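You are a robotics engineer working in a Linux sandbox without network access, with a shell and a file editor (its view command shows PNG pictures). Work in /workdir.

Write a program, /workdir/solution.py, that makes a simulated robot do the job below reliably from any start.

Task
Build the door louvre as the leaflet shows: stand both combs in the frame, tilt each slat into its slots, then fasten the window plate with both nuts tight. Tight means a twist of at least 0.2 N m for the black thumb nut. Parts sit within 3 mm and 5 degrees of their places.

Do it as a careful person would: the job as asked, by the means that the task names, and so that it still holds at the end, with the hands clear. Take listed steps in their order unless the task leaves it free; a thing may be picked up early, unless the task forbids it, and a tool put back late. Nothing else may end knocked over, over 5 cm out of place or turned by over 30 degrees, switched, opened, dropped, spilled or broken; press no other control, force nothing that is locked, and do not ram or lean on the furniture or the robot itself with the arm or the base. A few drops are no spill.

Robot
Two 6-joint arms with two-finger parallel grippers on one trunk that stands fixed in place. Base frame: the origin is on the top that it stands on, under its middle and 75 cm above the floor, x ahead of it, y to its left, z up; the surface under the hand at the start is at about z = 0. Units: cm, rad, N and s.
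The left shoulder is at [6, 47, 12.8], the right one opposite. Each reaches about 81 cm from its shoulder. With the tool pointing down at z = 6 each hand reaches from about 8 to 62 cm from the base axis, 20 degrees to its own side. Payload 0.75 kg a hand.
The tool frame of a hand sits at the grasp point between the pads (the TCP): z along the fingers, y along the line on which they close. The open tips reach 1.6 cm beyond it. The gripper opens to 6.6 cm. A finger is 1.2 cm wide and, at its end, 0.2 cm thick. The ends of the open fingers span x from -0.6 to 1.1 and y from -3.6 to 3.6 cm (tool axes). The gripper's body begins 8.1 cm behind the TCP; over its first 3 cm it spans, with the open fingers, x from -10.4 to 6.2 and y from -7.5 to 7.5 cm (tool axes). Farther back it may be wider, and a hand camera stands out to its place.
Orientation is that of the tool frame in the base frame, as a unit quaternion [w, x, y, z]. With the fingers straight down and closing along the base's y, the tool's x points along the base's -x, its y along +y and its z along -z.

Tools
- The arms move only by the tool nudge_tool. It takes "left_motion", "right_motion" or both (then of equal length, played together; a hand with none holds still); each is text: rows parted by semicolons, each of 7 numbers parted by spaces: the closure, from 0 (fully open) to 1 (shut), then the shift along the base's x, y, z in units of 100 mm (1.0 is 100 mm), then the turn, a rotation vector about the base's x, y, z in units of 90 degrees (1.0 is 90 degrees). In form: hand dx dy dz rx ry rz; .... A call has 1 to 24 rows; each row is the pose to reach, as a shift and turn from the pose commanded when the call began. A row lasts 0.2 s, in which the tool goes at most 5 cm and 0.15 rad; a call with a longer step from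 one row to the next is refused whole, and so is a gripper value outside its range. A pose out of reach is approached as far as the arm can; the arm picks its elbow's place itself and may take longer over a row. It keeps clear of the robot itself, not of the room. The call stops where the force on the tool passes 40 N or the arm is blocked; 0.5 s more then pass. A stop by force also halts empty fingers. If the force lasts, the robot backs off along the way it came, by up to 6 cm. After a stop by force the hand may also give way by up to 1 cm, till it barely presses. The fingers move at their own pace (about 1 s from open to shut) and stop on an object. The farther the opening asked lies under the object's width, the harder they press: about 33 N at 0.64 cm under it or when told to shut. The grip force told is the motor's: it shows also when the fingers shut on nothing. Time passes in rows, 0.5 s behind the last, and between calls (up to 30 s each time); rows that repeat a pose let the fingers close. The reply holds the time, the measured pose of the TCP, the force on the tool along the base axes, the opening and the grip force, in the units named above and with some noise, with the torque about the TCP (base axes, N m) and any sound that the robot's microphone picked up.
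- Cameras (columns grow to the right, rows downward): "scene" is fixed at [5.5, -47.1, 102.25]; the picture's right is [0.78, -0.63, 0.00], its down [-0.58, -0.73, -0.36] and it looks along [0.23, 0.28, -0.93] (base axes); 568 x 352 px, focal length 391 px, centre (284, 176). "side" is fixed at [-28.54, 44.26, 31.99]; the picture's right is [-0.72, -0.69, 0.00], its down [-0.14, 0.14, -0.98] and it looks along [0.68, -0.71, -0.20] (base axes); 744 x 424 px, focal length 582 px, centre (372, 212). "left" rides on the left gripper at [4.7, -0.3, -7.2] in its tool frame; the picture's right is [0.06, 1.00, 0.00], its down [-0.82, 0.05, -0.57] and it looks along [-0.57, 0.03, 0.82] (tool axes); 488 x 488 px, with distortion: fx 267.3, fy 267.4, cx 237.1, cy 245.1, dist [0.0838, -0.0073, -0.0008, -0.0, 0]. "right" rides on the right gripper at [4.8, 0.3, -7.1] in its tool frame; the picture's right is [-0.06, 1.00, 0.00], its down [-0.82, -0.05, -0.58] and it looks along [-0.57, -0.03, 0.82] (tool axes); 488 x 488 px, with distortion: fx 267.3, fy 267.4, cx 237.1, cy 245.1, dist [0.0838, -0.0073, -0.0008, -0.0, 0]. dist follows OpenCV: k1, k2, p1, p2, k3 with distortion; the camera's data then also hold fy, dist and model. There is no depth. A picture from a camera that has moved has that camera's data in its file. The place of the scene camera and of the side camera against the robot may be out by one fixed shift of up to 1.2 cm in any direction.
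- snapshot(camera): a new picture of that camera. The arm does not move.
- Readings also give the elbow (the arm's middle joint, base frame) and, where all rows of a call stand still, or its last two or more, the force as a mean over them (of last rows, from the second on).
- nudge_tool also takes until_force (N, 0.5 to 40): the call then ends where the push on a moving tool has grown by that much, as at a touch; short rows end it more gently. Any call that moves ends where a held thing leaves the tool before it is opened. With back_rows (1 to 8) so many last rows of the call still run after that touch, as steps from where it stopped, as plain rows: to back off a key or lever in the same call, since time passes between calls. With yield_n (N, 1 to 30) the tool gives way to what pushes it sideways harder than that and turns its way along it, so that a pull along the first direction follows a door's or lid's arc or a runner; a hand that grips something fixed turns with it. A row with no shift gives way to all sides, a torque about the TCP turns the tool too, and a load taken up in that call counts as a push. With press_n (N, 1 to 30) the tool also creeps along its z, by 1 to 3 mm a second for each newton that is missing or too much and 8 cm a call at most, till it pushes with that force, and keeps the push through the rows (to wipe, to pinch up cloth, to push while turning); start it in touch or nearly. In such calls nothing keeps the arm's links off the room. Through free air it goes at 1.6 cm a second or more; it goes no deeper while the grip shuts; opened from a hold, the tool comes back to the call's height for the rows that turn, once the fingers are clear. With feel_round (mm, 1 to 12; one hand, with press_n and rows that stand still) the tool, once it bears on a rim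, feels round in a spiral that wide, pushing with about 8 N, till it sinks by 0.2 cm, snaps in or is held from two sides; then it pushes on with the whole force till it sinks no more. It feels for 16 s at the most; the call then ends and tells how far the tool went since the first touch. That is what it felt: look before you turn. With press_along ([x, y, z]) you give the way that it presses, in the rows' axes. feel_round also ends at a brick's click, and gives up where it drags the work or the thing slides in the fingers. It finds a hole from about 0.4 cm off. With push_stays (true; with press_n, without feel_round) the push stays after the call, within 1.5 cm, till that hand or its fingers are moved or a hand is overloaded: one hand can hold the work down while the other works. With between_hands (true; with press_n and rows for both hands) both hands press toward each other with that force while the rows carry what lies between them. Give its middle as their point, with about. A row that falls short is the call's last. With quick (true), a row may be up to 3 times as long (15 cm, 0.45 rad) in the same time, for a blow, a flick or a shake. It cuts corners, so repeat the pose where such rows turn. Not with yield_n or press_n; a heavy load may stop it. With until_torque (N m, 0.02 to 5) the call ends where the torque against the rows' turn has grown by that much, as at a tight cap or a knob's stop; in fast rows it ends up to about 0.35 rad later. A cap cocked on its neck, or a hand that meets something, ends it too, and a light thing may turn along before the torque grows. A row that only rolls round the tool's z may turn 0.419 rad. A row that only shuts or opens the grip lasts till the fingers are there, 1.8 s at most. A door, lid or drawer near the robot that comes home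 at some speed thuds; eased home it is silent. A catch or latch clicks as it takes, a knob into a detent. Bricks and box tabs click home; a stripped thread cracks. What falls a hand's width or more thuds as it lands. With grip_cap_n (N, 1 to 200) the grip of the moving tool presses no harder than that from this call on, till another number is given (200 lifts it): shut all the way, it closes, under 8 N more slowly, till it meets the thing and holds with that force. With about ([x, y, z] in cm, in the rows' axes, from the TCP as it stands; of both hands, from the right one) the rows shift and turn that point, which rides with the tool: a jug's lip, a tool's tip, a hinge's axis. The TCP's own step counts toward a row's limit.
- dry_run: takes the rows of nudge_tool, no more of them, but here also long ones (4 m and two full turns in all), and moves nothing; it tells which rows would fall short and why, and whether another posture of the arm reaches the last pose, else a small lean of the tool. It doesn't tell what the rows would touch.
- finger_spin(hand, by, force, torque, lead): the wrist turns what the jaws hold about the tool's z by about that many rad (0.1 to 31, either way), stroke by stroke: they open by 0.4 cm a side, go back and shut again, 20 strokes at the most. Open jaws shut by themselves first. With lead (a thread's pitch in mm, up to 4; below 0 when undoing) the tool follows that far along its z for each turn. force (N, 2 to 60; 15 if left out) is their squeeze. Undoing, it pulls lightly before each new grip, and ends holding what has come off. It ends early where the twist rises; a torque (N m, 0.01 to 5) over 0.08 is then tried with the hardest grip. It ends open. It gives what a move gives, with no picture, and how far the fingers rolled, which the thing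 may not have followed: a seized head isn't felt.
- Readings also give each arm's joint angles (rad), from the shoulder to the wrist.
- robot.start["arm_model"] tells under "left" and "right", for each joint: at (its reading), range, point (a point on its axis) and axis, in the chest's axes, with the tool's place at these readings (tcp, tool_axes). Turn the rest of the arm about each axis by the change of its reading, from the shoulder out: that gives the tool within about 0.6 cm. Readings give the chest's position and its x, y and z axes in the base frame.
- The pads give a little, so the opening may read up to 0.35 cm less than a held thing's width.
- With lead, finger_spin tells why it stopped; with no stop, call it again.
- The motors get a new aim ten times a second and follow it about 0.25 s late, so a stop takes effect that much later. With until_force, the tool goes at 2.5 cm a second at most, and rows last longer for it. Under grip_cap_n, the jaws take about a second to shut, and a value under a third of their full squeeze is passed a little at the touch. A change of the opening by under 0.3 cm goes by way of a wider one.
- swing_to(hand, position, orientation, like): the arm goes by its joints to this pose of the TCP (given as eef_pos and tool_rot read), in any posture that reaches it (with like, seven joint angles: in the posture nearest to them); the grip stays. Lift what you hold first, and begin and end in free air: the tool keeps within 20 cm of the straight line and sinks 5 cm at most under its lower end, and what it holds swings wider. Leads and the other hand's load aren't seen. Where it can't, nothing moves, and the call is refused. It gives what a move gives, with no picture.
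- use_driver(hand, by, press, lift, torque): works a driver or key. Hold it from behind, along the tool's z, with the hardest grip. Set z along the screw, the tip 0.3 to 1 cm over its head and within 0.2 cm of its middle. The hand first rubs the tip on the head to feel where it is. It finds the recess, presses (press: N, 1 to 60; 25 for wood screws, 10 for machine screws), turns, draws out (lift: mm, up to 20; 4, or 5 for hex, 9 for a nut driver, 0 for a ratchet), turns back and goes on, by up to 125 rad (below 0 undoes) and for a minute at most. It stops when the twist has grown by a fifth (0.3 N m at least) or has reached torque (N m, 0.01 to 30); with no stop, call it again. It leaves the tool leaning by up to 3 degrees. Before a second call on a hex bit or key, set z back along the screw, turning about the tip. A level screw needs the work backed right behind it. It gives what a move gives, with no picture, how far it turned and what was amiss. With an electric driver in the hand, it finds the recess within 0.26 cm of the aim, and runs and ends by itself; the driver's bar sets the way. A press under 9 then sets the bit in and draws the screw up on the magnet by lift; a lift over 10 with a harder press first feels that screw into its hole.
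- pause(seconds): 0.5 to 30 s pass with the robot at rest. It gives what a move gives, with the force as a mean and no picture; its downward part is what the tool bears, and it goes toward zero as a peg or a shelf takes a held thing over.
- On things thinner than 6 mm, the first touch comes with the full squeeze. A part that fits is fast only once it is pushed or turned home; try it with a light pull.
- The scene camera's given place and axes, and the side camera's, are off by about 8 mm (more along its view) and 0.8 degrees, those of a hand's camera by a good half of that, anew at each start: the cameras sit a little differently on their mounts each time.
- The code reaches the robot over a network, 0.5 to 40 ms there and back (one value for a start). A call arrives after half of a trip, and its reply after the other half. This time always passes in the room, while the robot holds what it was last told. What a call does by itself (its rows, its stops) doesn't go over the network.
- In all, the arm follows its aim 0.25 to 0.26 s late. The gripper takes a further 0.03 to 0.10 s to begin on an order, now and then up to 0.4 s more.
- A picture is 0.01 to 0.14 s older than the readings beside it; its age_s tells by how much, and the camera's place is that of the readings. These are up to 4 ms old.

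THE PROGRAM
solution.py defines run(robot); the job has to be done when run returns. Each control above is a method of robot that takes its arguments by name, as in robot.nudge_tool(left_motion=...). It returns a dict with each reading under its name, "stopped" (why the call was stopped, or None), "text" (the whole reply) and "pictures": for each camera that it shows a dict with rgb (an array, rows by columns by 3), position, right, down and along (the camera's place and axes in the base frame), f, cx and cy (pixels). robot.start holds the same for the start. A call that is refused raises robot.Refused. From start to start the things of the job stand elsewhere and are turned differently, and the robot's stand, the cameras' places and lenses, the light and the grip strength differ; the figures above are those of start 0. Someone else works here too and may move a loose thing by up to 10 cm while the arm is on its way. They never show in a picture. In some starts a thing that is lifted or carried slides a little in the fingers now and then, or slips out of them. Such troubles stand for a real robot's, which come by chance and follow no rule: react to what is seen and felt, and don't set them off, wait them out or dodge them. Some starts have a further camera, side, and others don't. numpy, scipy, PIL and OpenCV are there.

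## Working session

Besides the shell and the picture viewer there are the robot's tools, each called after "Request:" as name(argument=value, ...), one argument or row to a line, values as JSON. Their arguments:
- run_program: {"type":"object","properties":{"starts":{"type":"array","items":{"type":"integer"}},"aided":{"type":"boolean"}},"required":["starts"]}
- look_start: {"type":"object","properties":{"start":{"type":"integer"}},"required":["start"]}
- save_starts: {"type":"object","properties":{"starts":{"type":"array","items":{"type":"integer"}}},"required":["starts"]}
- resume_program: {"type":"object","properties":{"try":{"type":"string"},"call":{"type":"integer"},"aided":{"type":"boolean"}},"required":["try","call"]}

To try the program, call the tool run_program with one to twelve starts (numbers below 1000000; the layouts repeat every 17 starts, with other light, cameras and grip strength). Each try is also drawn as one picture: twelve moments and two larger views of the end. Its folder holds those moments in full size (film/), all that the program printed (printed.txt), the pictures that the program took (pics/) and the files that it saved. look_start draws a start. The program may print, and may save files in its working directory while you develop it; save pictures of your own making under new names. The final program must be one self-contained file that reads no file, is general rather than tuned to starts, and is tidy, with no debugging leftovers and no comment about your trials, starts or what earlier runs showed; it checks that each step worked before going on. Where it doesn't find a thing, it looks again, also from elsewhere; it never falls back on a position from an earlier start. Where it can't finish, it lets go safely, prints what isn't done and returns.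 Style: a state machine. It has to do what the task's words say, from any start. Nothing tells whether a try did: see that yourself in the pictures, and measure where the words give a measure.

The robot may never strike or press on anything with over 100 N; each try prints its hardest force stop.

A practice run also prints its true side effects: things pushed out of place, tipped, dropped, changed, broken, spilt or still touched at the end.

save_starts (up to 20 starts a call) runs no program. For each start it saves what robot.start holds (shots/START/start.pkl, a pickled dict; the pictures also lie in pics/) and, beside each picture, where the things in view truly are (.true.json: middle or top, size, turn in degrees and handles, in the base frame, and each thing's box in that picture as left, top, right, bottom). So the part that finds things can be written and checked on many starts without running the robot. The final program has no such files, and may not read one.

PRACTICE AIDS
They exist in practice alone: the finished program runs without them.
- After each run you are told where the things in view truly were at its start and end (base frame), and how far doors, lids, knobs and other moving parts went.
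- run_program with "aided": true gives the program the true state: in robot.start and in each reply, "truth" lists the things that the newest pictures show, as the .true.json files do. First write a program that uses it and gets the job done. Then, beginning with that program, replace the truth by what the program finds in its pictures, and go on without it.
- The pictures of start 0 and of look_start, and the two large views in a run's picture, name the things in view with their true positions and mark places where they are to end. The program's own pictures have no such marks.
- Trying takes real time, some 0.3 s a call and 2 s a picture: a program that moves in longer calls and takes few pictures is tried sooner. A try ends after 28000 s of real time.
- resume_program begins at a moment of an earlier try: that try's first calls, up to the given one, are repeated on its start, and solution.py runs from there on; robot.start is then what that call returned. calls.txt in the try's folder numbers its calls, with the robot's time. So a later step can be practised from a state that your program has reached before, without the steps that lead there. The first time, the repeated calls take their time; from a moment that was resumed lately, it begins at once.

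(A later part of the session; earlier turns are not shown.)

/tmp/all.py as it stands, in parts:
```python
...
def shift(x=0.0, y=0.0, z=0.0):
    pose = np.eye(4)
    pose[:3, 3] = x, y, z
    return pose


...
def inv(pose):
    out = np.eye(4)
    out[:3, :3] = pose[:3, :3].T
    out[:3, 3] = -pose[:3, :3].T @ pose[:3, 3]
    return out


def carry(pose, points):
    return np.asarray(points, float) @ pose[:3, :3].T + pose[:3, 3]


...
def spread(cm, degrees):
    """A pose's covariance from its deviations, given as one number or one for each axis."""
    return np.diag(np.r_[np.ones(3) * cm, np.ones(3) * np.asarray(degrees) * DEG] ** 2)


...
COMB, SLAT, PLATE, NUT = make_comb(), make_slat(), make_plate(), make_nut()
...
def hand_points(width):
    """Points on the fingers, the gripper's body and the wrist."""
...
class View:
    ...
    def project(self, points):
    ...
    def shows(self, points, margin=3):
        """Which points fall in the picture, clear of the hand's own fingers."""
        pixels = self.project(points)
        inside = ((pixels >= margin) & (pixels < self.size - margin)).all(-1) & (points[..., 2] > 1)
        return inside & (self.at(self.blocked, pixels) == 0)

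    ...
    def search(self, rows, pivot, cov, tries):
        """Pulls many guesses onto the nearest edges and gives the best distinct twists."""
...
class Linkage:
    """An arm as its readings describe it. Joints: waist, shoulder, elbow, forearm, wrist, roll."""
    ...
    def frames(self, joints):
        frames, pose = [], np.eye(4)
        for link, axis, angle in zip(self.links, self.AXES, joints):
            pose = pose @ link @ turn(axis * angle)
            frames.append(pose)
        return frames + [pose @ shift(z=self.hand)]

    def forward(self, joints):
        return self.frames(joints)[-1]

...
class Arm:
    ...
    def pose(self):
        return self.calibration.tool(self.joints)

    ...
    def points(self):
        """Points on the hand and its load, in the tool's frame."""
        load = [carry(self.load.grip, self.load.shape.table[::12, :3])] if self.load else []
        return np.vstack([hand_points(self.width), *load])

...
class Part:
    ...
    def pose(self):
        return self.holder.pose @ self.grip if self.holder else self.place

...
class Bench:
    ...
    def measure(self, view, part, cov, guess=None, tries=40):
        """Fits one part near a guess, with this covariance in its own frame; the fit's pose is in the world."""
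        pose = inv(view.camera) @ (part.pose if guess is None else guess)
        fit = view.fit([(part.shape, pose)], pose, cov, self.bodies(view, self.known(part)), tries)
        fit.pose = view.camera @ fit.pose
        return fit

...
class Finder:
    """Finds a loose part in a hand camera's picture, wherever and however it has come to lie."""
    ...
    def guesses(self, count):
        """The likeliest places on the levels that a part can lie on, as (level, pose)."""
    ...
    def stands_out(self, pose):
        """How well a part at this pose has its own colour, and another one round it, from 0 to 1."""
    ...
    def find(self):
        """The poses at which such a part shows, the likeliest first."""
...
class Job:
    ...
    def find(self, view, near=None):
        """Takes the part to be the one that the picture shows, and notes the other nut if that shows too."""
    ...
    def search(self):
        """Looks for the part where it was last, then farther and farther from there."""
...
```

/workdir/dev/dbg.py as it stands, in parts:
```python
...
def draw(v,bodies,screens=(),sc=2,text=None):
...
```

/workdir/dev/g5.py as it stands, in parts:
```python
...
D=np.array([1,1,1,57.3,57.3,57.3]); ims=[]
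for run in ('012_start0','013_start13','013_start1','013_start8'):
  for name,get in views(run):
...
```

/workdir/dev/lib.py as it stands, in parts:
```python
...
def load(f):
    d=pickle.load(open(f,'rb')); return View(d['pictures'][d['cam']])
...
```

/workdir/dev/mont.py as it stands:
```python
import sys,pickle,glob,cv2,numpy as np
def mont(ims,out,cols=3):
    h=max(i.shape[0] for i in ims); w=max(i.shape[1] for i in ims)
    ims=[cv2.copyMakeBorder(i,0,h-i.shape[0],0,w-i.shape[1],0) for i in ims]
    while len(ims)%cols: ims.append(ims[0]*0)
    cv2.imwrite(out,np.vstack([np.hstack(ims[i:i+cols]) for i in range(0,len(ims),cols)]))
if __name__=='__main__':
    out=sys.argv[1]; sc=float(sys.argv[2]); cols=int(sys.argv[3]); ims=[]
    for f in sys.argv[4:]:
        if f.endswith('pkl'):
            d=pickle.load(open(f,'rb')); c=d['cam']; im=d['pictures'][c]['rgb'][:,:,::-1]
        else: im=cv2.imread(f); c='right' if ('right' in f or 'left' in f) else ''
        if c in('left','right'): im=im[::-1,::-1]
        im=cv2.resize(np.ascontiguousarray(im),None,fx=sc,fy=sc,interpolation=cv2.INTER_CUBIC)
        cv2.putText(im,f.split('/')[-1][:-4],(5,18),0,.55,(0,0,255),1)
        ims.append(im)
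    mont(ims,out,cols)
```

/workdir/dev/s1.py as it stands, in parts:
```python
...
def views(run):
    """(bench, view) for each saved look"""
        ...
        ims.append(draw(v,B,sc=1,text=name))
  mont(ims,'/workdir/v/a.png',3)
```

```bash
cd /workdir; for d in runs/013_start1 runs/013_start13; do echo $d; grep -A400 "TRUTH black" $d/printed.txt | grep "==\|find\|Setback\|look" | cut -c1-200 | head -60; done
```

```text
runs/013_start1
== regrip call 56 t 86 real 141 steps left 2
== done call 56 t 86 real 141 steps left 2
== choose call 56 t 86 real 141 steps left 1
== pick call 56 t 86 real 141 steps left 1
  58       look  r 0.84 941 [ 0.07  0.02  0.06 -0.16 -0.03 -0.12]
           find    ['0.56 [20.2 -0.8  1.5] 35', '0.53 [20.2 -0.8  1.4] 33', '0.53 [ 35.1 -17.5   2.3] 23', '0.41 [ 35.1 -17.5   2.4] 23']
Setback in pick: the part is not where it was
== recover call 58 t 88 real 149 steps left 1
== search call 58 t 88 real 149 steps left 1
  60       look  r 0.95 1019 [ 0.05  0.01  0.02 -0.   -0.03  0.02]
           find    ['0.79 [20.3 -0.8  1.1] 15', '0.75 [20.3 -0.8  1.2] 7', '0.62 [ 35.2 -20.4   2.4] 57', '0.58 [ 33.7 -18.8   4.2] 49']
  62       look  r 0.95 1137 [ 0.06  0.01  0.02  0.12 -0.14 -0.01]
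           find    ['0.85 [20.4 -0.9  1.3] 34', '0.79 [20.2 -0.9  1. ] 0', '0.55 [20.8 -0.8  2.5] 68', '0.08 [ 40.2 -10.4   7.4] 92']
  64       look  r 0.96 1056 [-0.01 -0.01  0.04  0.01  0.   -0.05]
           find    ['0.44 [53.  -7.4  3.9] 139', '0.31 [ 42.5 -18.    7.4] 51', '0.21 [ 42.6 -18.1   7.4] 131', '0.19 [53.3 -7.2  4. ] 23']
  66       look  l 0.90 254 [ 0.14 -0.16  0.11  0.24  0.3   0.28]
           find    ['0.13 [33.1 20.2  1.2] 95']
  68       look  l 0.93 283 [ 0.07  0.03 -0.    0.04  0.02 -0.06]
           find    []
  70       look  r 0.91 1361 [-0.    0.02 -0.05  0.09 -0.01  0.01]
           find    ['0.53 [ 39.6 -31.6   7.4] 23', '0.52 [20.3 -1.5  1.4] 26', '0.49 [20.3 -1.9  1.3] 48', '0.48 [ 35.7 -31.    2.5] 135']
  72       look  r 0.94 1090 [-0.07 -0.04  0.04 -0.07  0.16  0.05]
           find    ['0.43 [ 39.7 -15.8   7.4] 60', '0.40 [49.5 -7.7  1. ] 131', '0.38 [48.1 -8.9  2.4] 130', '0.34 [ 42.4 -28.7   7.3] 50']
  74       look  r 0.89 577 [ 0.01  0.01  0.03 -0.09  0.01 -0.02]
           find    ['0.53 [47.3 19.7  1.5] 46', '0.46 [47.4 19.6  1.3] 138', '0.35 [ 53.2 -12.7   7.4] 137', '0.17 [ 53.2 -12.7   7.5] 124']
  76       look  l 1.00 141 [ 0.01  0.08 -0.04 -0.11 -0.08 -0.14]
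           find    ['0.48 [42.9 20.3  1.3] 88']
  78       look  r 0.87 459 [ 0.07 -0.03 -0.   -0.17 -0.07 -0.14]
           find    ['0.48 [ 44.7 -15.9   7.6] 57', '0.32 [ 40.  -15.9   7.5] 61', '0.26 [42.6 -9.2  4. ] 125', '0.24 [42.9 -8.5  2.7] 86']
  80       look  r 0.91 598 [-0.03 -0.05 -0.07  0.08  0.04  0.04]
           find    ['0.74 [ 41.7 -51.5   2.5] 39', '0.71 [ 41.8 -43.2   2.6] 38', '0.71 [ 42.  -51.5   2.5] 35', '0.67 [ 42.  -43.2   2.5] 35']
== pick call 80 t 146 real 242 steps left 1
  82       look  r 0.99 192 [-0.02 -0.01  0.01 -0.05  0.09  0.06]
           find    []
Setback in pick: the part is not where it was
== recover call 82 t 153 real 249 steps left 1
== search call 82 t 153 real 249 steps left 1
  84       look  r 0.98 353 [-0.02 -0.01  0.   -0.1   0.09  0.05]
           find    ['0.33 [ 45.9 -38.7   7.3] 56', '0.21 [ 40.5 -38.9   7.3] 57', '0.08 [ 40.5 -38.8   7.2] 122', '-0.21 [ 49.6 -34.8   1.3] 90']
  86       look  r 0.97 290 [-0.01 -0.01 -0.07 -0.16  0.12 -0.02]
           find    ['0.28 [ 46.2 -38.4   7.5] 70', '0.07 [ 48.6 -36.8   2.5] 50', '0.03 [ 48.8 -36.6   2.5] 136']
  88       look  r 0.97 483 [-0.01 -0.01 -0.02  0.03  0.07 -0.1 ]
           find    ['0.24 [ 42.1 -34.    7.4] 49', '0.12 [ 42.2 -33.9   7.3] 130', '0.09 [ 42.1 -43.1   2.5] 56']
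  90       look  r 0.93 90 [ 0.01 -0.02  0.03 -0.08 -0.03  0.09]
           find    ['0.33 [ 56.4 -71.1   1.3] 81', '0.29 [ 44.4 -71.1   1.3] 80', '0.28 [ 39.8 -71.1   1.3] 80', '0.06 [ 44.4 -71.1   1.3] 99']
  92       look  r 0.88 211 [ 0.02  0.03 -0.01 -0.11  0.02 -0.02]
           find    ['0.39 [ 46.6 -70.9   1.3] 85', '0.39 [ 37.3 -70.9   1.3] 86', '0.38 [ 43.1 -70.9   1.3] 87', '0.07 [ 32.7 -71.    1.3] 99']
  94       look  r 0.99 538 [-0.01 -0.03 -0.01  0.05 -0.02 -0.01]
           find    ['0.80 [ 41.7 -51.3   2.6] 38', '0.79 [ 41.8 -43.1   2.6] 38', '0.73 [ 42.  -51.4   2.5] 35', '0.71 [ 42.  -43.    2.5] 36']
== pick call 94 t 183 real 301 steps left 1
  96       look  r 0.82 131 [ 0.02 -0.06 -0.   -0.07  0.09 -0.07]
           find    ['0.28 [ 36.2 -36.5   2.5] 90', '0.19 [ 41.6 -38.6   7.4] 115', '0.09 [ 36.2 -36.6   2.5] 89']
Setback in pick: the part is not where it was
== recover call 96 t 189 real 311 steps left 1
== search call 96 t 189 real 311 steps left 1
  98       look  r 0.96 465 [ 0.04  0.03 -0.01  0.05 -0.06 -0.11]
           find    ['0.53 [ 44.9 -38.5   7.4] 80', '0.49 [ 44.9 -38.4   7.3] 101', '0.47 [ 36.9 -38.5   7.4] 80', '0.37 [ 36.9 -38.4   7.4] 98']
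 100       look  r 0.93 313 [-0.05 -0.02 -0.04 -0.14  0.03  0.1 ]
           find    ['0.51 [ 46.4 -38.5   7.5] 65', '0.47 [ 42.8 -38.7   7.5] 66', '0.28 [ 48.7 -36.7   2.5] 69', '0.21 [ 54.8 -41.    7.4] 101']
 102       look  r 0.98 483 [ 0.02  0.02 -0.    0.05 -0.08 -0.08]
runs/013_start13
== regrip call 47 t 72 real 121 steps left 2
== done call 47 t 72 real 121 steps left 2
== choose call 47 t 72 real 121 steps left 1
== pick call 47 t 72 real 121 steps left 1
  49       look  r 0.85 767 [-0.03  0.06  0.07  0.1   0.1   0.  ]
           find    ['0.46 [ 22.  -17.7   2.5] 17', '0.43 [39.7  4.2  1.7] 179', '0.31 [23.6  4.8  2.5] 18', '0.28 [ 22.1 -17.6   2.5] 20']
Setback in pick: the part is not where it was
== recover call 49 t 75 real 130 steps left 1
== search call 49 t 75 real 130 steps left 1
  51       look  r 0.93 1160 [-0.02  0.02 -0.1   0.17  0.04 -0.03]
           find    ['0.89 [20.4 -4.4  1.3] 49', '0.86 [20.4 -4.4  1.3] 49', '0.69 [ 35.4 -24.6   2.5] 48', '0.64 [20.3 -4.5  2.4] 52']
  53       look  r 0.96 1129 [ 0.13 -0.02  0.03  0.06 -0.18  0.09]
           find    ['0.87 [20.5 -4.3  1.3] 50', '0.74 [20.5 -4.3  1.3] 48', '0.18 [ 31.3 -21.5   3.9] 132', '-0.02 [ 33.1 -22.8   2.4] 36']
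  55       look  r 0.94 1033 [-0.01  0.07  0.06  0.08  0.07 -0.08]
           find    ['0.62 [53.2 -5.3  4.2] 41', '0.48 [53.1 -5.2  3.9] 135', '0.45 [ 43.1 -17.8   7.6] 52', '0.35 [ 42.9 -17.9   7.3] 134']
  57       look  r 0.90 1392 [-0.08 -0.11 -0.   -0.04 -0.06 -0.08]
           find    ['0.62 [ 45.2 -11.6   7.6] 34', '0.61 [ 39.2 -30.2   7.4] 141', '0.56 [ 35.7 -29.8   2.5] 135', '0.51 [ 35.4 -29.8   2.5] 52']
  59       look  r 0.87 968 [-0.05  0.06  0.02  0.04  0.13 -0.12]
           find    ['0.34 [ 42.9 -27.6   7.3] 133', '0.32 [ 52.  -12.    3.9] 35', '0.20 [ 51.9 -12.1   3.9] 140', '0.16 [46.3 -9.3  4.1] 122']
  61       look  l 0.92 176 [ 0.12 -0.06  0.05  0.14  0.22  0.11]
           find    []
  63       look  l 0.92 248 [ 0.02 -0.02  0.04  0.    0.06  0.03]
           find    []
  65       look  r 0.85 569 [ 0.08  0.07  0.02 -0.13 -0.11 -0.08]
           find    ['0.42 [50.9 -2.7  2.2] 131', '0.35 [51.1 -2.7  2.5] 58', '0.33 [46.9 20.   1.3] 47', '0.26 [51.9 -2.7  1.3] 58']
  67       look  r 0.89 404 [ 0.03  0.07  0.05  0.31  0.13 -0.09]
           find    ['0.47 [ 41.1 -15.9   7.6] 58', '0.41 [ 44.9 -16.3   7.3] 121', '0.34 [ 51.2 -22.5   1.4] 61', '0.29 [ 51.  -22.6   1.3] 73']
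  69       look  l 0.94 136 [-0.01  0.01 -0.02 -0.01  0.03 -0.06]
           find    ['0.41 [42.7 20.2  1.3] 84', '0.33 [42.7 20.2  1.3] 95']
  71       look  r 0.89 690 [-0.06 -0.14 -0.07  0.07  0.13 -0.05]
           find    ['0.78 [ 41.6 -43.3   2.6] 38', '0.72 [ 41.8 -43.2   2.5] 35', '0.67 [ 41.6 -51.4   2.6] 38', '0.66 [ 41.8 -51.5   2.5] 35']
== pick call 71 t 133 real 220 steps left 1
  73       look  r 0.85 218 [ 0.1   0.02  0.04 -0.18 -0.12  0.1 ]
           find    ['0.39 [ 38.8 -38.7   7.4] 99', '0.39 [ 45.5 -38.8   7.3] 74', '0.18 [ 48.7 -36.6   2.5] 89', '0.14 [ 48.6 -36.8   2.4] 86']
Setback in pick: the part is not where it was
== recover call 73 t 139 real 231 steps left 1
== search call 73 t 139 real 231 steps left 1
  75       look  r 0.90 363 [ 0.06  0.05 -0.04  0.   -0.06  0.02]
           find    ['0.42 [ 52.4 -40.3   4.1] 54', '0.39 [ 44.6 -33.6   7.4] 65', '0.36 [ 37.6 -38.3   7.4] 98', '0.33 [ 52.5 -40.3   3.9] 35']
  77       look  r 0.94 293 [-0.01  0.07  0.01 -0.04  0.09  0.06]
           find    ['0.46 [ 44.2 -38.6   7.4] 67', '0.37 [ 48.6 -36.5   2.5] 90', '0.18 [ 48.6 -36.5   2.5] 90']
  79       look  r 0.97 398 [-0.03 -0.05  0.    0.08 -0.07 -0.04]
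           find    ['0.32 [ 35.9 -36.8   2.5] 72', '0.31 [ 52.7 -40.8   2.4] 137', '0.29 [ 52.7 -40.8   2.5] 42', '0.20 [ 54.5 -41.3   7.4] 88']
  81       look  r 0.87 434 [0.08 0.11 0.11 0.2  0.02 0.05]
           find    ['0.20 [ 44.5 -15.6   7.5] 64', '0.17 [ 46.8 -28.4   7.4] 101']
  83       look  r 0.90 999 [-0.06  0.   -0.02  0.24  0.02  0.03]
           find    ['0.51 [ 42.5 -20.8   7.3] 51', '0.47 [ 35.9 -23.5   2.6] 68', '0.46 [ 35.9 -23.5   2.4] 111', '0.35 [ 42.6 -20.7   7.3] 133']
  85       look  r 0.98 531 [-0.04 -0.06 -0.03  0.1  -0.16 -0.06]
           find    ['0.73 [ 41.8 -51.4   2.5] 35', '0.72 [ 41.5 -51.4   2.6] 38', '0.72 [ 41.6 -43.2   2.6] 38', '0.64 [ 41.7 -43.2   2.5] 141']
  87       look  r 0.94 75 [-0.04  0.05  0.06 -0.22 -0.09  0.08]
           find    ['0.26 [ 41.2 -71.2   1.3] 80', '0.09 [ 54.9 -71.2   1.2] 98', '0.06 [ 41.2 -71.2   1.3] 99']
  89       look  r 0.87 191 [-0.01  0.02 -0.02 -0.09  0.06 -0.08]
           find    ['0.35 [ 46.8 -71.3   1.3] 81', '0.23 [ 34.1 -71.3   1.3] 80', '0.10 [ 44.  -71.3   1.3] 99', '0.08 [ 40.8 -71.3   1.3] 99']
Setback in search: the right hand fell short
== recover call 90 t 192 real 310 steps left 1
== search call 90 t 192 real 310 steps left 1
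  92       look  r 0.92 462 [-0.01  0.11  0.04  0.07 -0.05 -0.03]
           find    ['0.39 [ 35.9 -36.9   2.5] 87', '0.38 [ 54.8 -40.1   7.4] 135', '0.25 [ 52.1 -35.8   4. ] 45', '0.08 [ 35.9 -37.    2.5] 92']
  94       look  r 0.89 293 [-0.03  0.05 -0.03 -0.1   0.07  0.07]
           find    ['0.37 [ 42.8 -38.7   7.5] 63']
```

```bash
cd /workdir/dev; cat > n2.py <<'E'
from s1 import *
ims=[]
for run,names in (('013_start1',('v058r','v060r','v062r','v080r')),('013_start13',('v049r','v051r','v053r')),('013_start8',('v059r',))):
    for name,get in views(run):
        if name not in names: continue
        b,v=get(); K=shift(36.2,-24.5)@inv(b.board.pose)
        p=[q for q in b.parts if q.shape is NUT and q.seat is None][0]
        P=p.pose
        if P is None:
            F=Finder(b,v,p); F.find(); P=F.merits[0][1]
        c=v.project(carry(inv(v.camera),P[:3,3]))
        print(run,name,np.round(carry(K,P[:3,3]),1),c)
        im=draw(v,[],sc=4,flip=False); x,y=np.clip((c*4).astype(int),200,488*4-200)
        ims.append(cv2.putText(np.ascontiguousarray(im[y-200:y+200,x-200:x+200][::-1,::-1]),run[-7:]+name,(5,18),0,.55,(0,255,255),1))
mont(ims,'/workdir/v/a.png',4)
E
python3 n2.py
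```

```text
013_start1 v058r [20.4 -0.9  1.3] [233.4  171.95]
013_start1 v060r [20.3 -0.8  1.1] [238.34 127.5 ]
013_start1 v062r [20.4 -0.9  1.3] [246.29 169.97]
013_start1 v080r [ 41.7 -51.5   2.5] [162.14 319.53]
013_start13 v049r [20.5 -4.4  1.3] [257.12 154.  ]
013_start13 v051r [20.4 -4.4  1.3] [258.3  123.83]
013_start13 v053r [20.5 -4.3  1.3] [221.9  165.39]
013_start8 v059r [19.9  3.4  1.3] [259.96 170.43]
```

View /workdir/v/a.png

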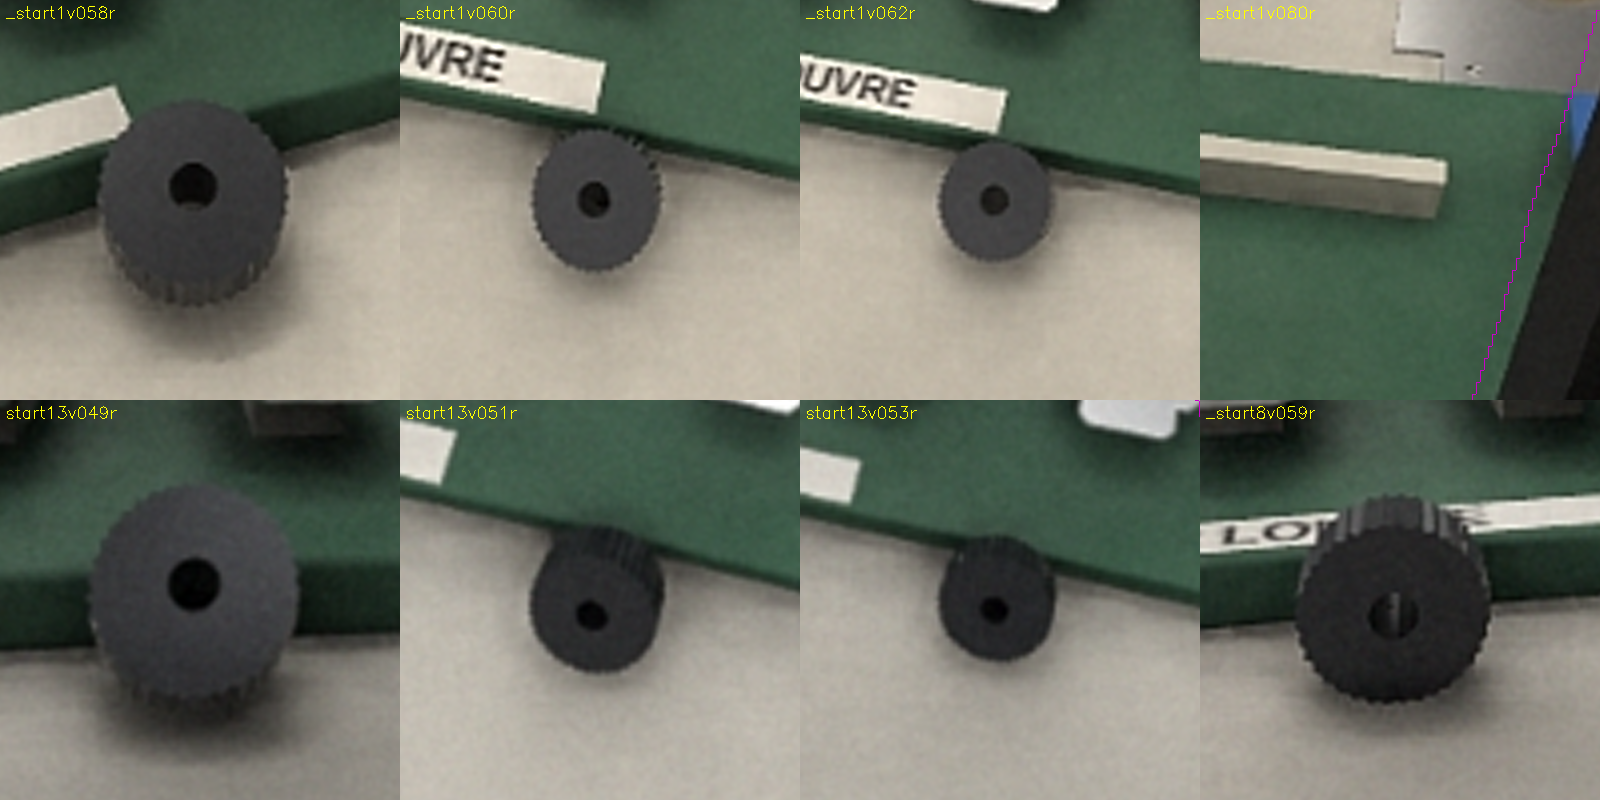

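```bash
cd /workdir/dev; ls ../shots | tr '\n' ' '; ls ../shots/0 ../shots/0/pics; python3 - <<'E'
import json
print(json.load(open('/workdir/shots/0/pics/000_right.true.json')).__repr__()[:1500])
E
cat n1.py | head -30
```

```text
0 1 10 11 12 13 14 15 16 2 3 4 5 6 7 8 9 ../shots/0:
pics
start.pkl

../shots/0/pics:
000_left.json
000_left.png
000_left.true.json
000_right.json
000_right.png
000_right.true.json
000_scene.json
000_scene.png
000_scene.true.json
000_side.json
000_side.png
000_side.true.json
{'time_s': 0.0, 'things': [{'name': 'comb plate', 'centre': [25.0, -24.5, 2.9], 'size': [23.1, 4.4, 0.3], 'yaw': -90.0, 'tilt': 0, 'foot_top_z': [2.7, 3.0], 'box': [94, -11, 380, 30]}, {'name': 'comb plate', 'centre': [36.2, -59.0, 2.9], 'size': [23.1, 4.4, 0.3], 'yaw': 0.0, 'tilt': 0, 'foot_top_z': [2.7, 3.0], 'box': [-15, 213, 3, 239]}, {'name': 'louvre slat', 'centre': [43.6, -6.5, 2.8], 'size': [3.6, 10.7, 0.2], 'yaw': -90.0, 'tilt': 0, 'foot_top_z': [2.7, 2.9], 'box': [381, 142, 427, 192]}, {'name': 'louvre slat', 'centre': [29.8, -6.5, 2.8], 'size': [3.6, 10.7, 0.2], 'yaw': -90.0, 'tilt': 0, 'foot_top_z': [2.7, 2.9], 'box': [406, -19, 491, 112]}, {'name': 'louvre slat', 'centre': [43.6, -0.3, 2.8], 'size': [3.6, 10.7, 0.2], 'yaw': -90.0, 'tilt': 0, 'foot_top_z': [2.7, 2.9], 'box': [434, 136, 491, 202]}, {'name': 'louvre slat', 'centre': [29.8, -0.3, 2.8], 'size': [3.6, 10.7, 0.2], 'yaw': -90.0, 'tilt': 0, 'foot_top_z': [2.7, 2.9], 'box': [477, 48, 497, 104]}, {'name': 'louvre slat', 'centre': [43.6, 5.9, 2.8], 'size': [3.6, 10.7, 0.2], 'yaw': -90.0, 'tilt': 0, 'foot_top_z': [2.7, 2.9]}, {'name': 'louvre slat', 'centre': [29.8, 5.9, 2.8], 'size': [3.6, 10.7, 0.2], 'yaw': -90.0, 'tilt': 0, 'foot_top_z': [2.7, 2.9]}, {'name': 'louvre slat', 'centre': [43.6, 12.1, 2.8],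 'size': [3.6, 10.7, 0.2], 'yaw': -90.0, 'tilt': 0, 'foot_top_z': [2.7, 2.9]}, {'name': 'louvre slat', 'centre': [29.8, 12.1, 2.8], 'size': [3.6, 10.7, 0.2], 'yaw': -90.0, 'tilt': 0, 'foot_top_z': [2.7, 2.9]}
from lib import *
import json
ims=[]
for run,pts in (('005_start8',8),('007_start1',1)):
    T=json.load(open('/workdir/shots/%d/pics/000_scene.true.json'%pts)); T=T if isinstance(T,list) else T.get('things',T)
    for t in T:
        if 'nut' not in t['name'] or t['tilt']<10: continue
        print(t); c=[]
        for f in sorted(glob.glob('/workdir/runs/%s/pics/*[tf].json'%run)):
            d=json.load(open(f))
            if 'right' not in d: continue
            d['rgb']=cv2.imread(f[:-4]+'png')[:,:,::-1]; v=View(d); p=carry(inv(v.told),np.array(t['centre'],float)); px=v.project(p)
            if p[2]>1 and (px>25).all() and (px<460).all(): c.append((p[2],f,px,d['rgb']))
        for z,f,px,rgb in sorted(c,key=lambda a:a[0])[:4]:
            im=cv2.getRectSubPix(np.ascontiguousarray(rgb[:,:,::-1]),(110,110),tuple(map(float,px))); im=cv2.resize((255*(im/255.)**.6).astype(np.uint8),None,fx=3,fy=3,interpolation=cv2.INTER_CUBIC); cv2.putText(im,'%s %.0f'%(f[-14:-5],z),(5,18),0,.5,(0,0,255)); ims.append(im)
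for f in sorted(glob.glob('/workdir/runs/011_start3/d*.jpg'))[:4]: ims.append(cv2.resize((255*(cv2.imread(f)[300:630,200:530]/255.)**.6).astype(np.uint8),(330,330)))
mont(ims,'/workdir/v/a.png',4)
```

```bash
cd /workdir/dev; cat > n3.py <<'E'
from s1 import *
def nuts(n):
    T=json.load(open('/workdir/shots/%d/pics/000_scene.true.json'%n))['things']
    B=[t for t in T if 'board' in t['name']][0]
    return [t for t in T if 'nut' in t['name']],shift(*B['centre'][:2])
def cases(runs):
  for run in runs:
    n=int(run.split('start')[1]); N,B=nuts(n)
    for name,get in views(run):
        try: b,v=get()
        except Exception as e: continue
        if not hasattr(b.frame,'seat'): continue
        K=b.board.pose@inv(B); out=[]
        if any(a.load for a in b.body.arms): continue
        for t in N:
            c=carry(K,np.array(t['centre'],float)); pc=carry(inv(v.camera),c)
            if v.shows(pc[None],25)[0] and np.linalg.norm(pc)<38:
                px=v.project(pc); r=int(.5*v.focal[0]/pc[2]); x,y=px.astype(int)
                if np.median(v.soft[y-r:y+r+1,x-r:x+r+1,0])<120 and v.is_green[y-r:y+r+1,x-r:x+r+1].mean()<.5: out.append((t,c,pc,(slice(y-r,y+r+1),slice(x-r,x+r+1))))
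        yield run,name,b,v,out
if __name__=='__main__':
  for run,name,b,v,out in cases(['013_start1','013_start13','013_start8','013_start12']):
    for t,c,pc,w in out:
        g=np.median(v.soft[v.is_green][:,1]) if v.is_green.sum()>500 else 0
        m=np.percentile(v.soft[w].mean(2),75)
        print(run,name,t['centre'],t['tilt'],'d %.0f'%np.linalg.norm(pc),'nut %.0f light %.2f green %.0f  r1 %.0f r2 %.2f blue %.2f'%(m,v.light,g,m/v.light,m/max(g,1),v.is_blue[w].mean()))
E
python3 n3.py
```

```text
013_start1 v031r [20.4, -0.9, 1.0] 22 d 29 nut 71 light 1.08 green 79  r1 66 r2 0.90 blue 0.00
013_start1 v031r [15.3, -24.5, 0.8] 0 d 26 nut 41 light 1.08 green 79  r1 38 r2 0.51 blue 0.00
013_start1 v033r [15.3, -24.5, 0.8] 0 d 16 nut 65 light 1.09 green 71  r1 59 r2 0.92 blue 0.00
013_start1 v058r [20.4, -0.9, 1.0] 22 d 16 nut 54 light 1.17 green 78  r1 47 r2 0.70 blue 0.00
013_start1 v060r [20.4, -0.9, 1.0] 22 d 24 nut 66 light 1.17 green 83  r1 57 r2 0.79 blue 0.00
013_start1 v062r [20.4, -0.9, 1.0] 22 d 26 nut 65 light 1.14 green 77  r1 57 r2 0.85 blue 0.00
013_start1 v122r [20.4, -0.9, 1.0] 22 d 25 nut 59 light 1.05 green 73  r1 56 r2 0.81 blue 0.00
013_start13 v031r [20.7, -4.4, 1.2] 50 d 27 nut 51 light 1.15 green 84  r1 45 r2 0.61 blue 0.00
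013_start13 v031r [20.6, -9.7, 1.0] 27 d 25 nut 69 light 1.15 green 84  r1 60 r2 0.82 blue 0.00
013_start13 v033r [20.7, -4.4, 1.2] 50 d 15 nut 42 light 1.05 green 69  r1 40 r2 0.61 blue 0.00
013_start13 v033r [20.6, -9.7, 1.0] 27 d 15 nut 39 light 1.05 green 69  r1 37 r2 0.56 blue 0.00
013_start13 v049r [20.7, -4.4, 1.2] 50 d 15 nut 61 light 0.89 green 55  r1 69 r2 1.11 blue 0.00
013_start13 v051r [20.7, -4.4, 1.2] 50 d 24 nut 44 light 1.13 green 79  r1 39 r2 0.55 blue 0.00
013_start13 v053r [20.7, -4.4, 1.2] 50 d 25 nut 39 light 1.06 green 71  r1 36 r2 0.55 blue 0.00
013_start8 v031r [17.9, -14.8, 0.8] 0 d 24 nut 66 light 1.12 green 81  r1 59 r2 0.82 blue 0.00
013_start8 v033r [17.9, -14.8, 0.8] 0 d 15 nut 61 light 0.98 green 67  r1 63 r2 0.92 blue 0.00
013_start8 v057r [20.2, 3.4, 1.3] 90 d 26 nut 65 light 1.13 green 78  r1 58 r2 0.83 blue 0.00
013_start8 v059r [20.2, 3.4, 1.3] 90 d 16 nut 38 light 0.99 green 66  r1 38 r2 0.57 blue 0.00
013_start12 v006l [53.1, 4.1, 0.8] 0 d 33 nut 102 light 1.30 green 86  r1 79 r2 1.19 blue 0.00
013_start12 v009l [53.1, 4.1, 0.8] 0 d 36 nut 91 light 1.14 green 90  r1 80 r2 1.01 blue 0.00
013_start12 v012l [53.1, 4.1, 0.8] 0 d 34 nut 98 light 1.17 green 89  r1 84 r2 1.09 blue 0.00
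013_start12 v032r [17.4, -34.9, 0.8] 0 d 27 nut 42 light 1.16 green 86  r1 36 r2 0.50 blue 0.00
013_start12 v034r [17.4, -34.9, 0.8] 0 d 14 nut 73 light 1.16 green 88  r1 63 r2 0.83 blue 0.00
```

```bash
cd /workdir/dev; cat > n4.py <<'E'
from s1 import *
ims=[]
for run,names in (('013_start1',('v058r',)),('013_start13',('v049r',))):
    for name,get in views(run):
        if name not in names: continue
        b,v=get(); K=shift(36.2,-24.5)@inv(b.board.pose)
        p=[q for q in b.parts if q.shape is NUT and q.seat is None][0]
        F=Finder(b,v,p)
        for l,g in F.guesses(10): print(l,np.round(carry(K,g[:3,3]),1))
        f=b.measure(v,p,spread(.25,(4,4,.01)),tries=120); print(f.share,f.matched,f.visible,f.six,F.stands_out(f.pose),np.degrees(np.arccos(f.pose[2,2])))
        ims.append(draw(v,[(NUT,inv(v.camera)@f.pose)],sc=1.6)); ims.append(cv2.resize(np.dstack([(F.coloured*255).astype(np.uint8)]*3)[::-1,::-1],ims[-1].shape[1::-1]))
mont(ims,'/workdir/v/a.png',2)
E
python3 n4.py
```

```text
0.0 [20.2 -0.7  1. ]
1.2 [47.6 -4.1  2.2]
2.7 [35.2  0.1  3.7]
1.2 [ 35.6 -17.9   2.2]
2.7 [35.6 -4.7  3.7]
2.7 [42.2 -2.9  3.7]
2.7 [48.4 -5.9  3.7]
6.1 [ 41.  -22.7   7.1]
6.1 [ 41.4 -19.9   7.1]
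6.1 [ 36.4 -16.5   7.1]
0.803030303030303 [53.] [66] [-0.07 -0.   -0.06 -0.    0.01  0.  ] 0.9594382871675484 22.541660268623595
1.2 [24.2  5.1  2.2]
1.2 [ 22.6 -18.1   2.2]
0.0 [19.2 -4.3  1. ]
1.2 [20.8 -4.3  2.2]
1.2 [28.2 10.1  2.2]
2.7 [31.4  2.1  3.7]
1.2 [36.8  3.5  2.2]
0.0 [34.8 15.1  1. ]
0.0 [22.2 -4.3  1. ]
1.2 [ 34.4 -12.1   2.2]
0.8769230769230769 [57.] [65] [-0.02 -0.01  0.06 -0.03 -0.    0.  ] 0.9057829417996136 48.772708433906004
```

View /workdir/v/a.png

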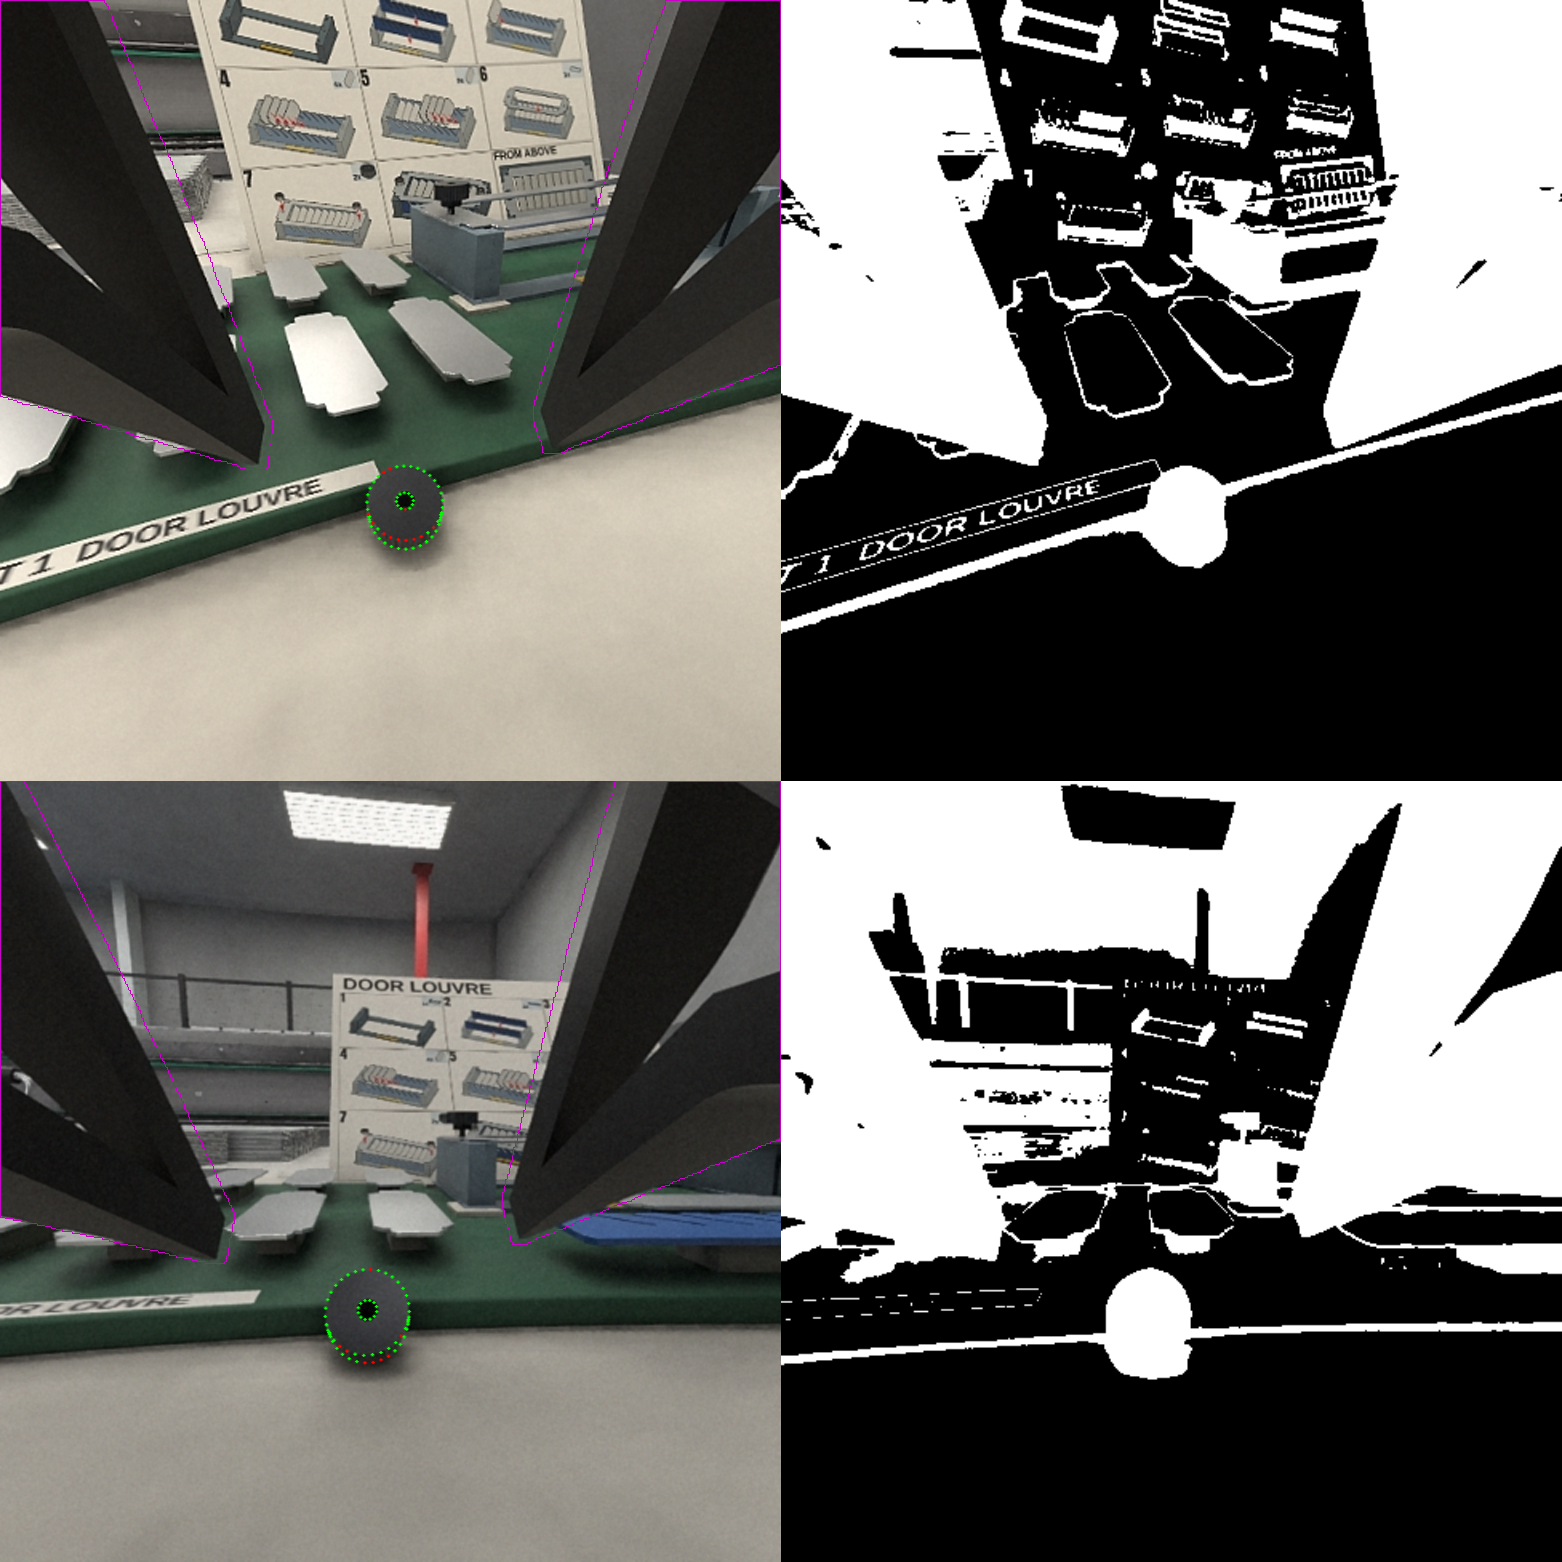

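```bash
cd /workdir/dev; cat > n5.py <<'E'
from lib import *
import re
D=[d for d in pickle.load(open('/workdir/runs/014_start2/probe.pkl','rb')) if d]
S=pickle.load(open('/workdir/shots/2/start.pkl','rb')); L={s:Linkage(S,s) for s in ('left','right')}
hp=hand_points(6.6)
rows=[]
for side,J,t in D:
    if 'joint' in t: continue
    bad=[]
    if 'fall short' in t:
        m=re.search(r'row ([\d, ]+) \(',t); bad=[int(x)-1 for x in m.group(1).split(',')]
        if 'body' not in t: print(t[:200]); continue
    for i,j in enumerate(J):
        if bad and i>bad[0]: break
        rows.append((side,j,i in bad))
print(len(rows),sum(r[2] for r in rows))
P=np.array([carry(L[s].forward(j),hp) for s,j,b in rows]); B=np.array([r[2] for r in rows])
def crowd(points,T):
    lack=-9
    for x,y,r,h in T:
        depth=np.sqrt(np.maximum(r*r-(points[...,1]-y)**2,0))
        lack=np.maximum(lack,np.where((depth>0)&(points[...,2]<h),x+depth-points[...,0],-9).max(-1))
    return lack
def dist(points,T):
    return np.min([np.hypot(np.maximum(np.hypot(points[...,0]-x,points[...,1]-y)-r,0),np.maximum(points[...,2]-h,0)).min(-1)+np.minimum(np.where(points[...,2]<h,np.hypot(points[...,0]-x,points[...,1]-y)-r,0).min(-1),0) for x,y,r,h in T],0)
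for rb,hb,rm in ((9,18,5),(10,20,6),(11,22,6),(11,22,8),(12,22,8),(13,22,9),(13,26,9),(14,26,10)):
    T=[(6,47,rb,hb),(6,-47,rb,hb),(0,0,rm,99)]; c=crowd(P,T)
    print(rb,hb,rm,'missed',(B&(c<=0)).sum(),'of',B.sum(),' false',(~B&(c>0)).sum(),'of',(~B).sum())
T=[(6,47,13,22),(6,-47,13,22),(0,0,9,99)]; c=crowd(P,T)
for (s,j,b),cc,p in zip(rows,c,P):
    if b and cc<=0:
        F=L[s].frames(j); print(s,j,F[6][:3,3],F[4][:3,3],F[2][:3,3],'%.1f'%cc)
E
python3 n5.py
```

```text
right hand would fall short: row 17, 18, 19, 20, 21, 22, 23, 24 (row 17: the arm is stretched; short by 4.5 cm and 4.363 rad; another posture of the arm reaches the last pose)
right hand would fall short: row 17, 18, 19, 20, 21, 22, 23, 24 (row 17: the arm is stretched; short by 1.1 cm and 3.107 rad; another posture of the arm reaches the last pose)
7596 102
9 18 5 missed 14 of 102  false 756 of 7494
10 20 6 missed 4 of 102  false 1131 of 7494
11 22 6 missed 2 of 102  false 1402 of 7494
11 22 8 missed 2 of 102  false 1608 of 7494
12 22 8 missed 0 of 102  false 1842 of 7494
13 22 9 missed 0 of 102  false 2111 of 7494
13 26 9 missed 0 of 102  false 2303 of 7494
14 26 10 missed 0 of 102  false 2572 of 7494
```

```bash
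cd /workdir/dev; cat > n6.py <<'E'
from s1 import *
ims=[]
for run,names in (('013_start12',('v006l','v009l','v012l')),):
    for name,get in views(run):
        if name not in names: continue
        b,v=get(); print(b.board.pose[:3,3])
        ims.append(draw(v,[],sc=1.5))
im=cv2.imread('/workdir/shots/12/pics/000_scene.png'); ims.append(cv2.resize(im[:,80:432],(732,732)))
mont(ims,'/workdir/v/a.png',2)
E
python3 n6.py; python3 - <<'E'
import json
for n in range(17):
    T=json.load(open('/workdir/shots/%d/pics/000_scene.true.json'%n))['things']
    print(n,[(t['name'][:8],t['centre'],t['tilt']) for t in T if 'nut' in t['name'] or 'board' in t['name'] or 'leaf' in t['name']])
E
```

```text
[ 35.44 -28.22   0.  ]
[ 35.44 -28.22   0.  ]
[ 35.44 -28.22   0.  ]
0 [('black th', [17.2, -10.4, 0.8], 0), ('black th', [18.9, -15.1, 0.8], 0), ('green ki', [36.2, -24.5, 1.4], 0)]
1 [('black th', [20.4, -0.9, 1.0], 22), ('black th', [15.3, -24.5, 0.8], 0), ('green ki', [36.2, -24.5, 1.4], 0)]
2 [('black th', [20.2, -42.9, 0.8], 0), ('black th', [18.0, -18.0, 0.8], 0)]
3 [('black th', [16.8, -16.3, 0.8], 0), ('black th', [30.3, -14.7, 2.0], 0), ('green ki', [36.2, -24.5, 1.4], 0)]
4 [('black th', [20.3, 0.1, 0.8], 0), ('black th', [31.9, -15.1, 2.0], 0), ('green ki', [36.2, -24.5, 1.4], 0)]
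5 [('black th', [17.0, -23.6, 0.8], 0), ('black th', [16.9, -34.7, 0.8], 0), ('green ki', [36.2, -24.5, 1.4], 0)]
6 [('black th', [14.9, -24.3, 0.8], 0), ('black th', [17.2, -34.9, 0.8], 0), ('green ki', [36.2, -24.5, 1.4], 0)]
7 [('black th', [17.9, -9.2, 0.8], 0), ('black th', [31.2, -34.5, 2.0], 0), ('green ki', [36.2, -24.5, 1.4], 0)]
8 [('black th', [20.2, 3.4, 1.3], 90), ('black th', [17.9, -14.8, 0.8], 0), ('green ki', [36.2, -24.5, 1.4], 0)]
9 [('black th', [19.3, -39.7, 0.8], 0), ('black th', [18.9, -21.5, 0.8], 0)]
10 [('black th', [19.7, -23.7, 0.8], 0), ('black th', [15.5, -14.0, 0.8], 0), ('green ki', [36.2, -24.5, 1.4], 0)]
11 [('black th', [17.0, -19.9, 0.8], 0), ('black th', [31.2, -34.5, 2.0], 0), ('green ki', [36.2, -24.5, 1.4], 0)]
12 [('black th', [53.1, 4.1, 0.8], 0), ('black th', [17.4, -34.9, 0.8], 0), ('green ki', [36.2, -29.5, 1.4], 0)]
13 [('black th', [20.7, -4.4, 1.2], 50), ('black th', [20.6, -9.7, 1.0], 27), ('green ki', [36.2, -24.5, 1.4], 0)]
14 [('black th', [19.2, -0.1, 0.8], 0), ('black th', [16.8, -22.7, 0.8], 0), ('green ki', [36.2, -24.5, 1.4], 0)]
15 [('black th', [19.5, -15.5, 0.8], 0), ('black th', [16.4, -24.3, 0.8], 0), ('green ki', [36.2, -24.5, 1.4], 0)]
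16 [('black th', [17.9, -17.6, 0.8], 0), ('black th', [19.1, -24.2, 0.8], 0), ('green ki', [36.2, -24.5, 1.4], 0)]
```

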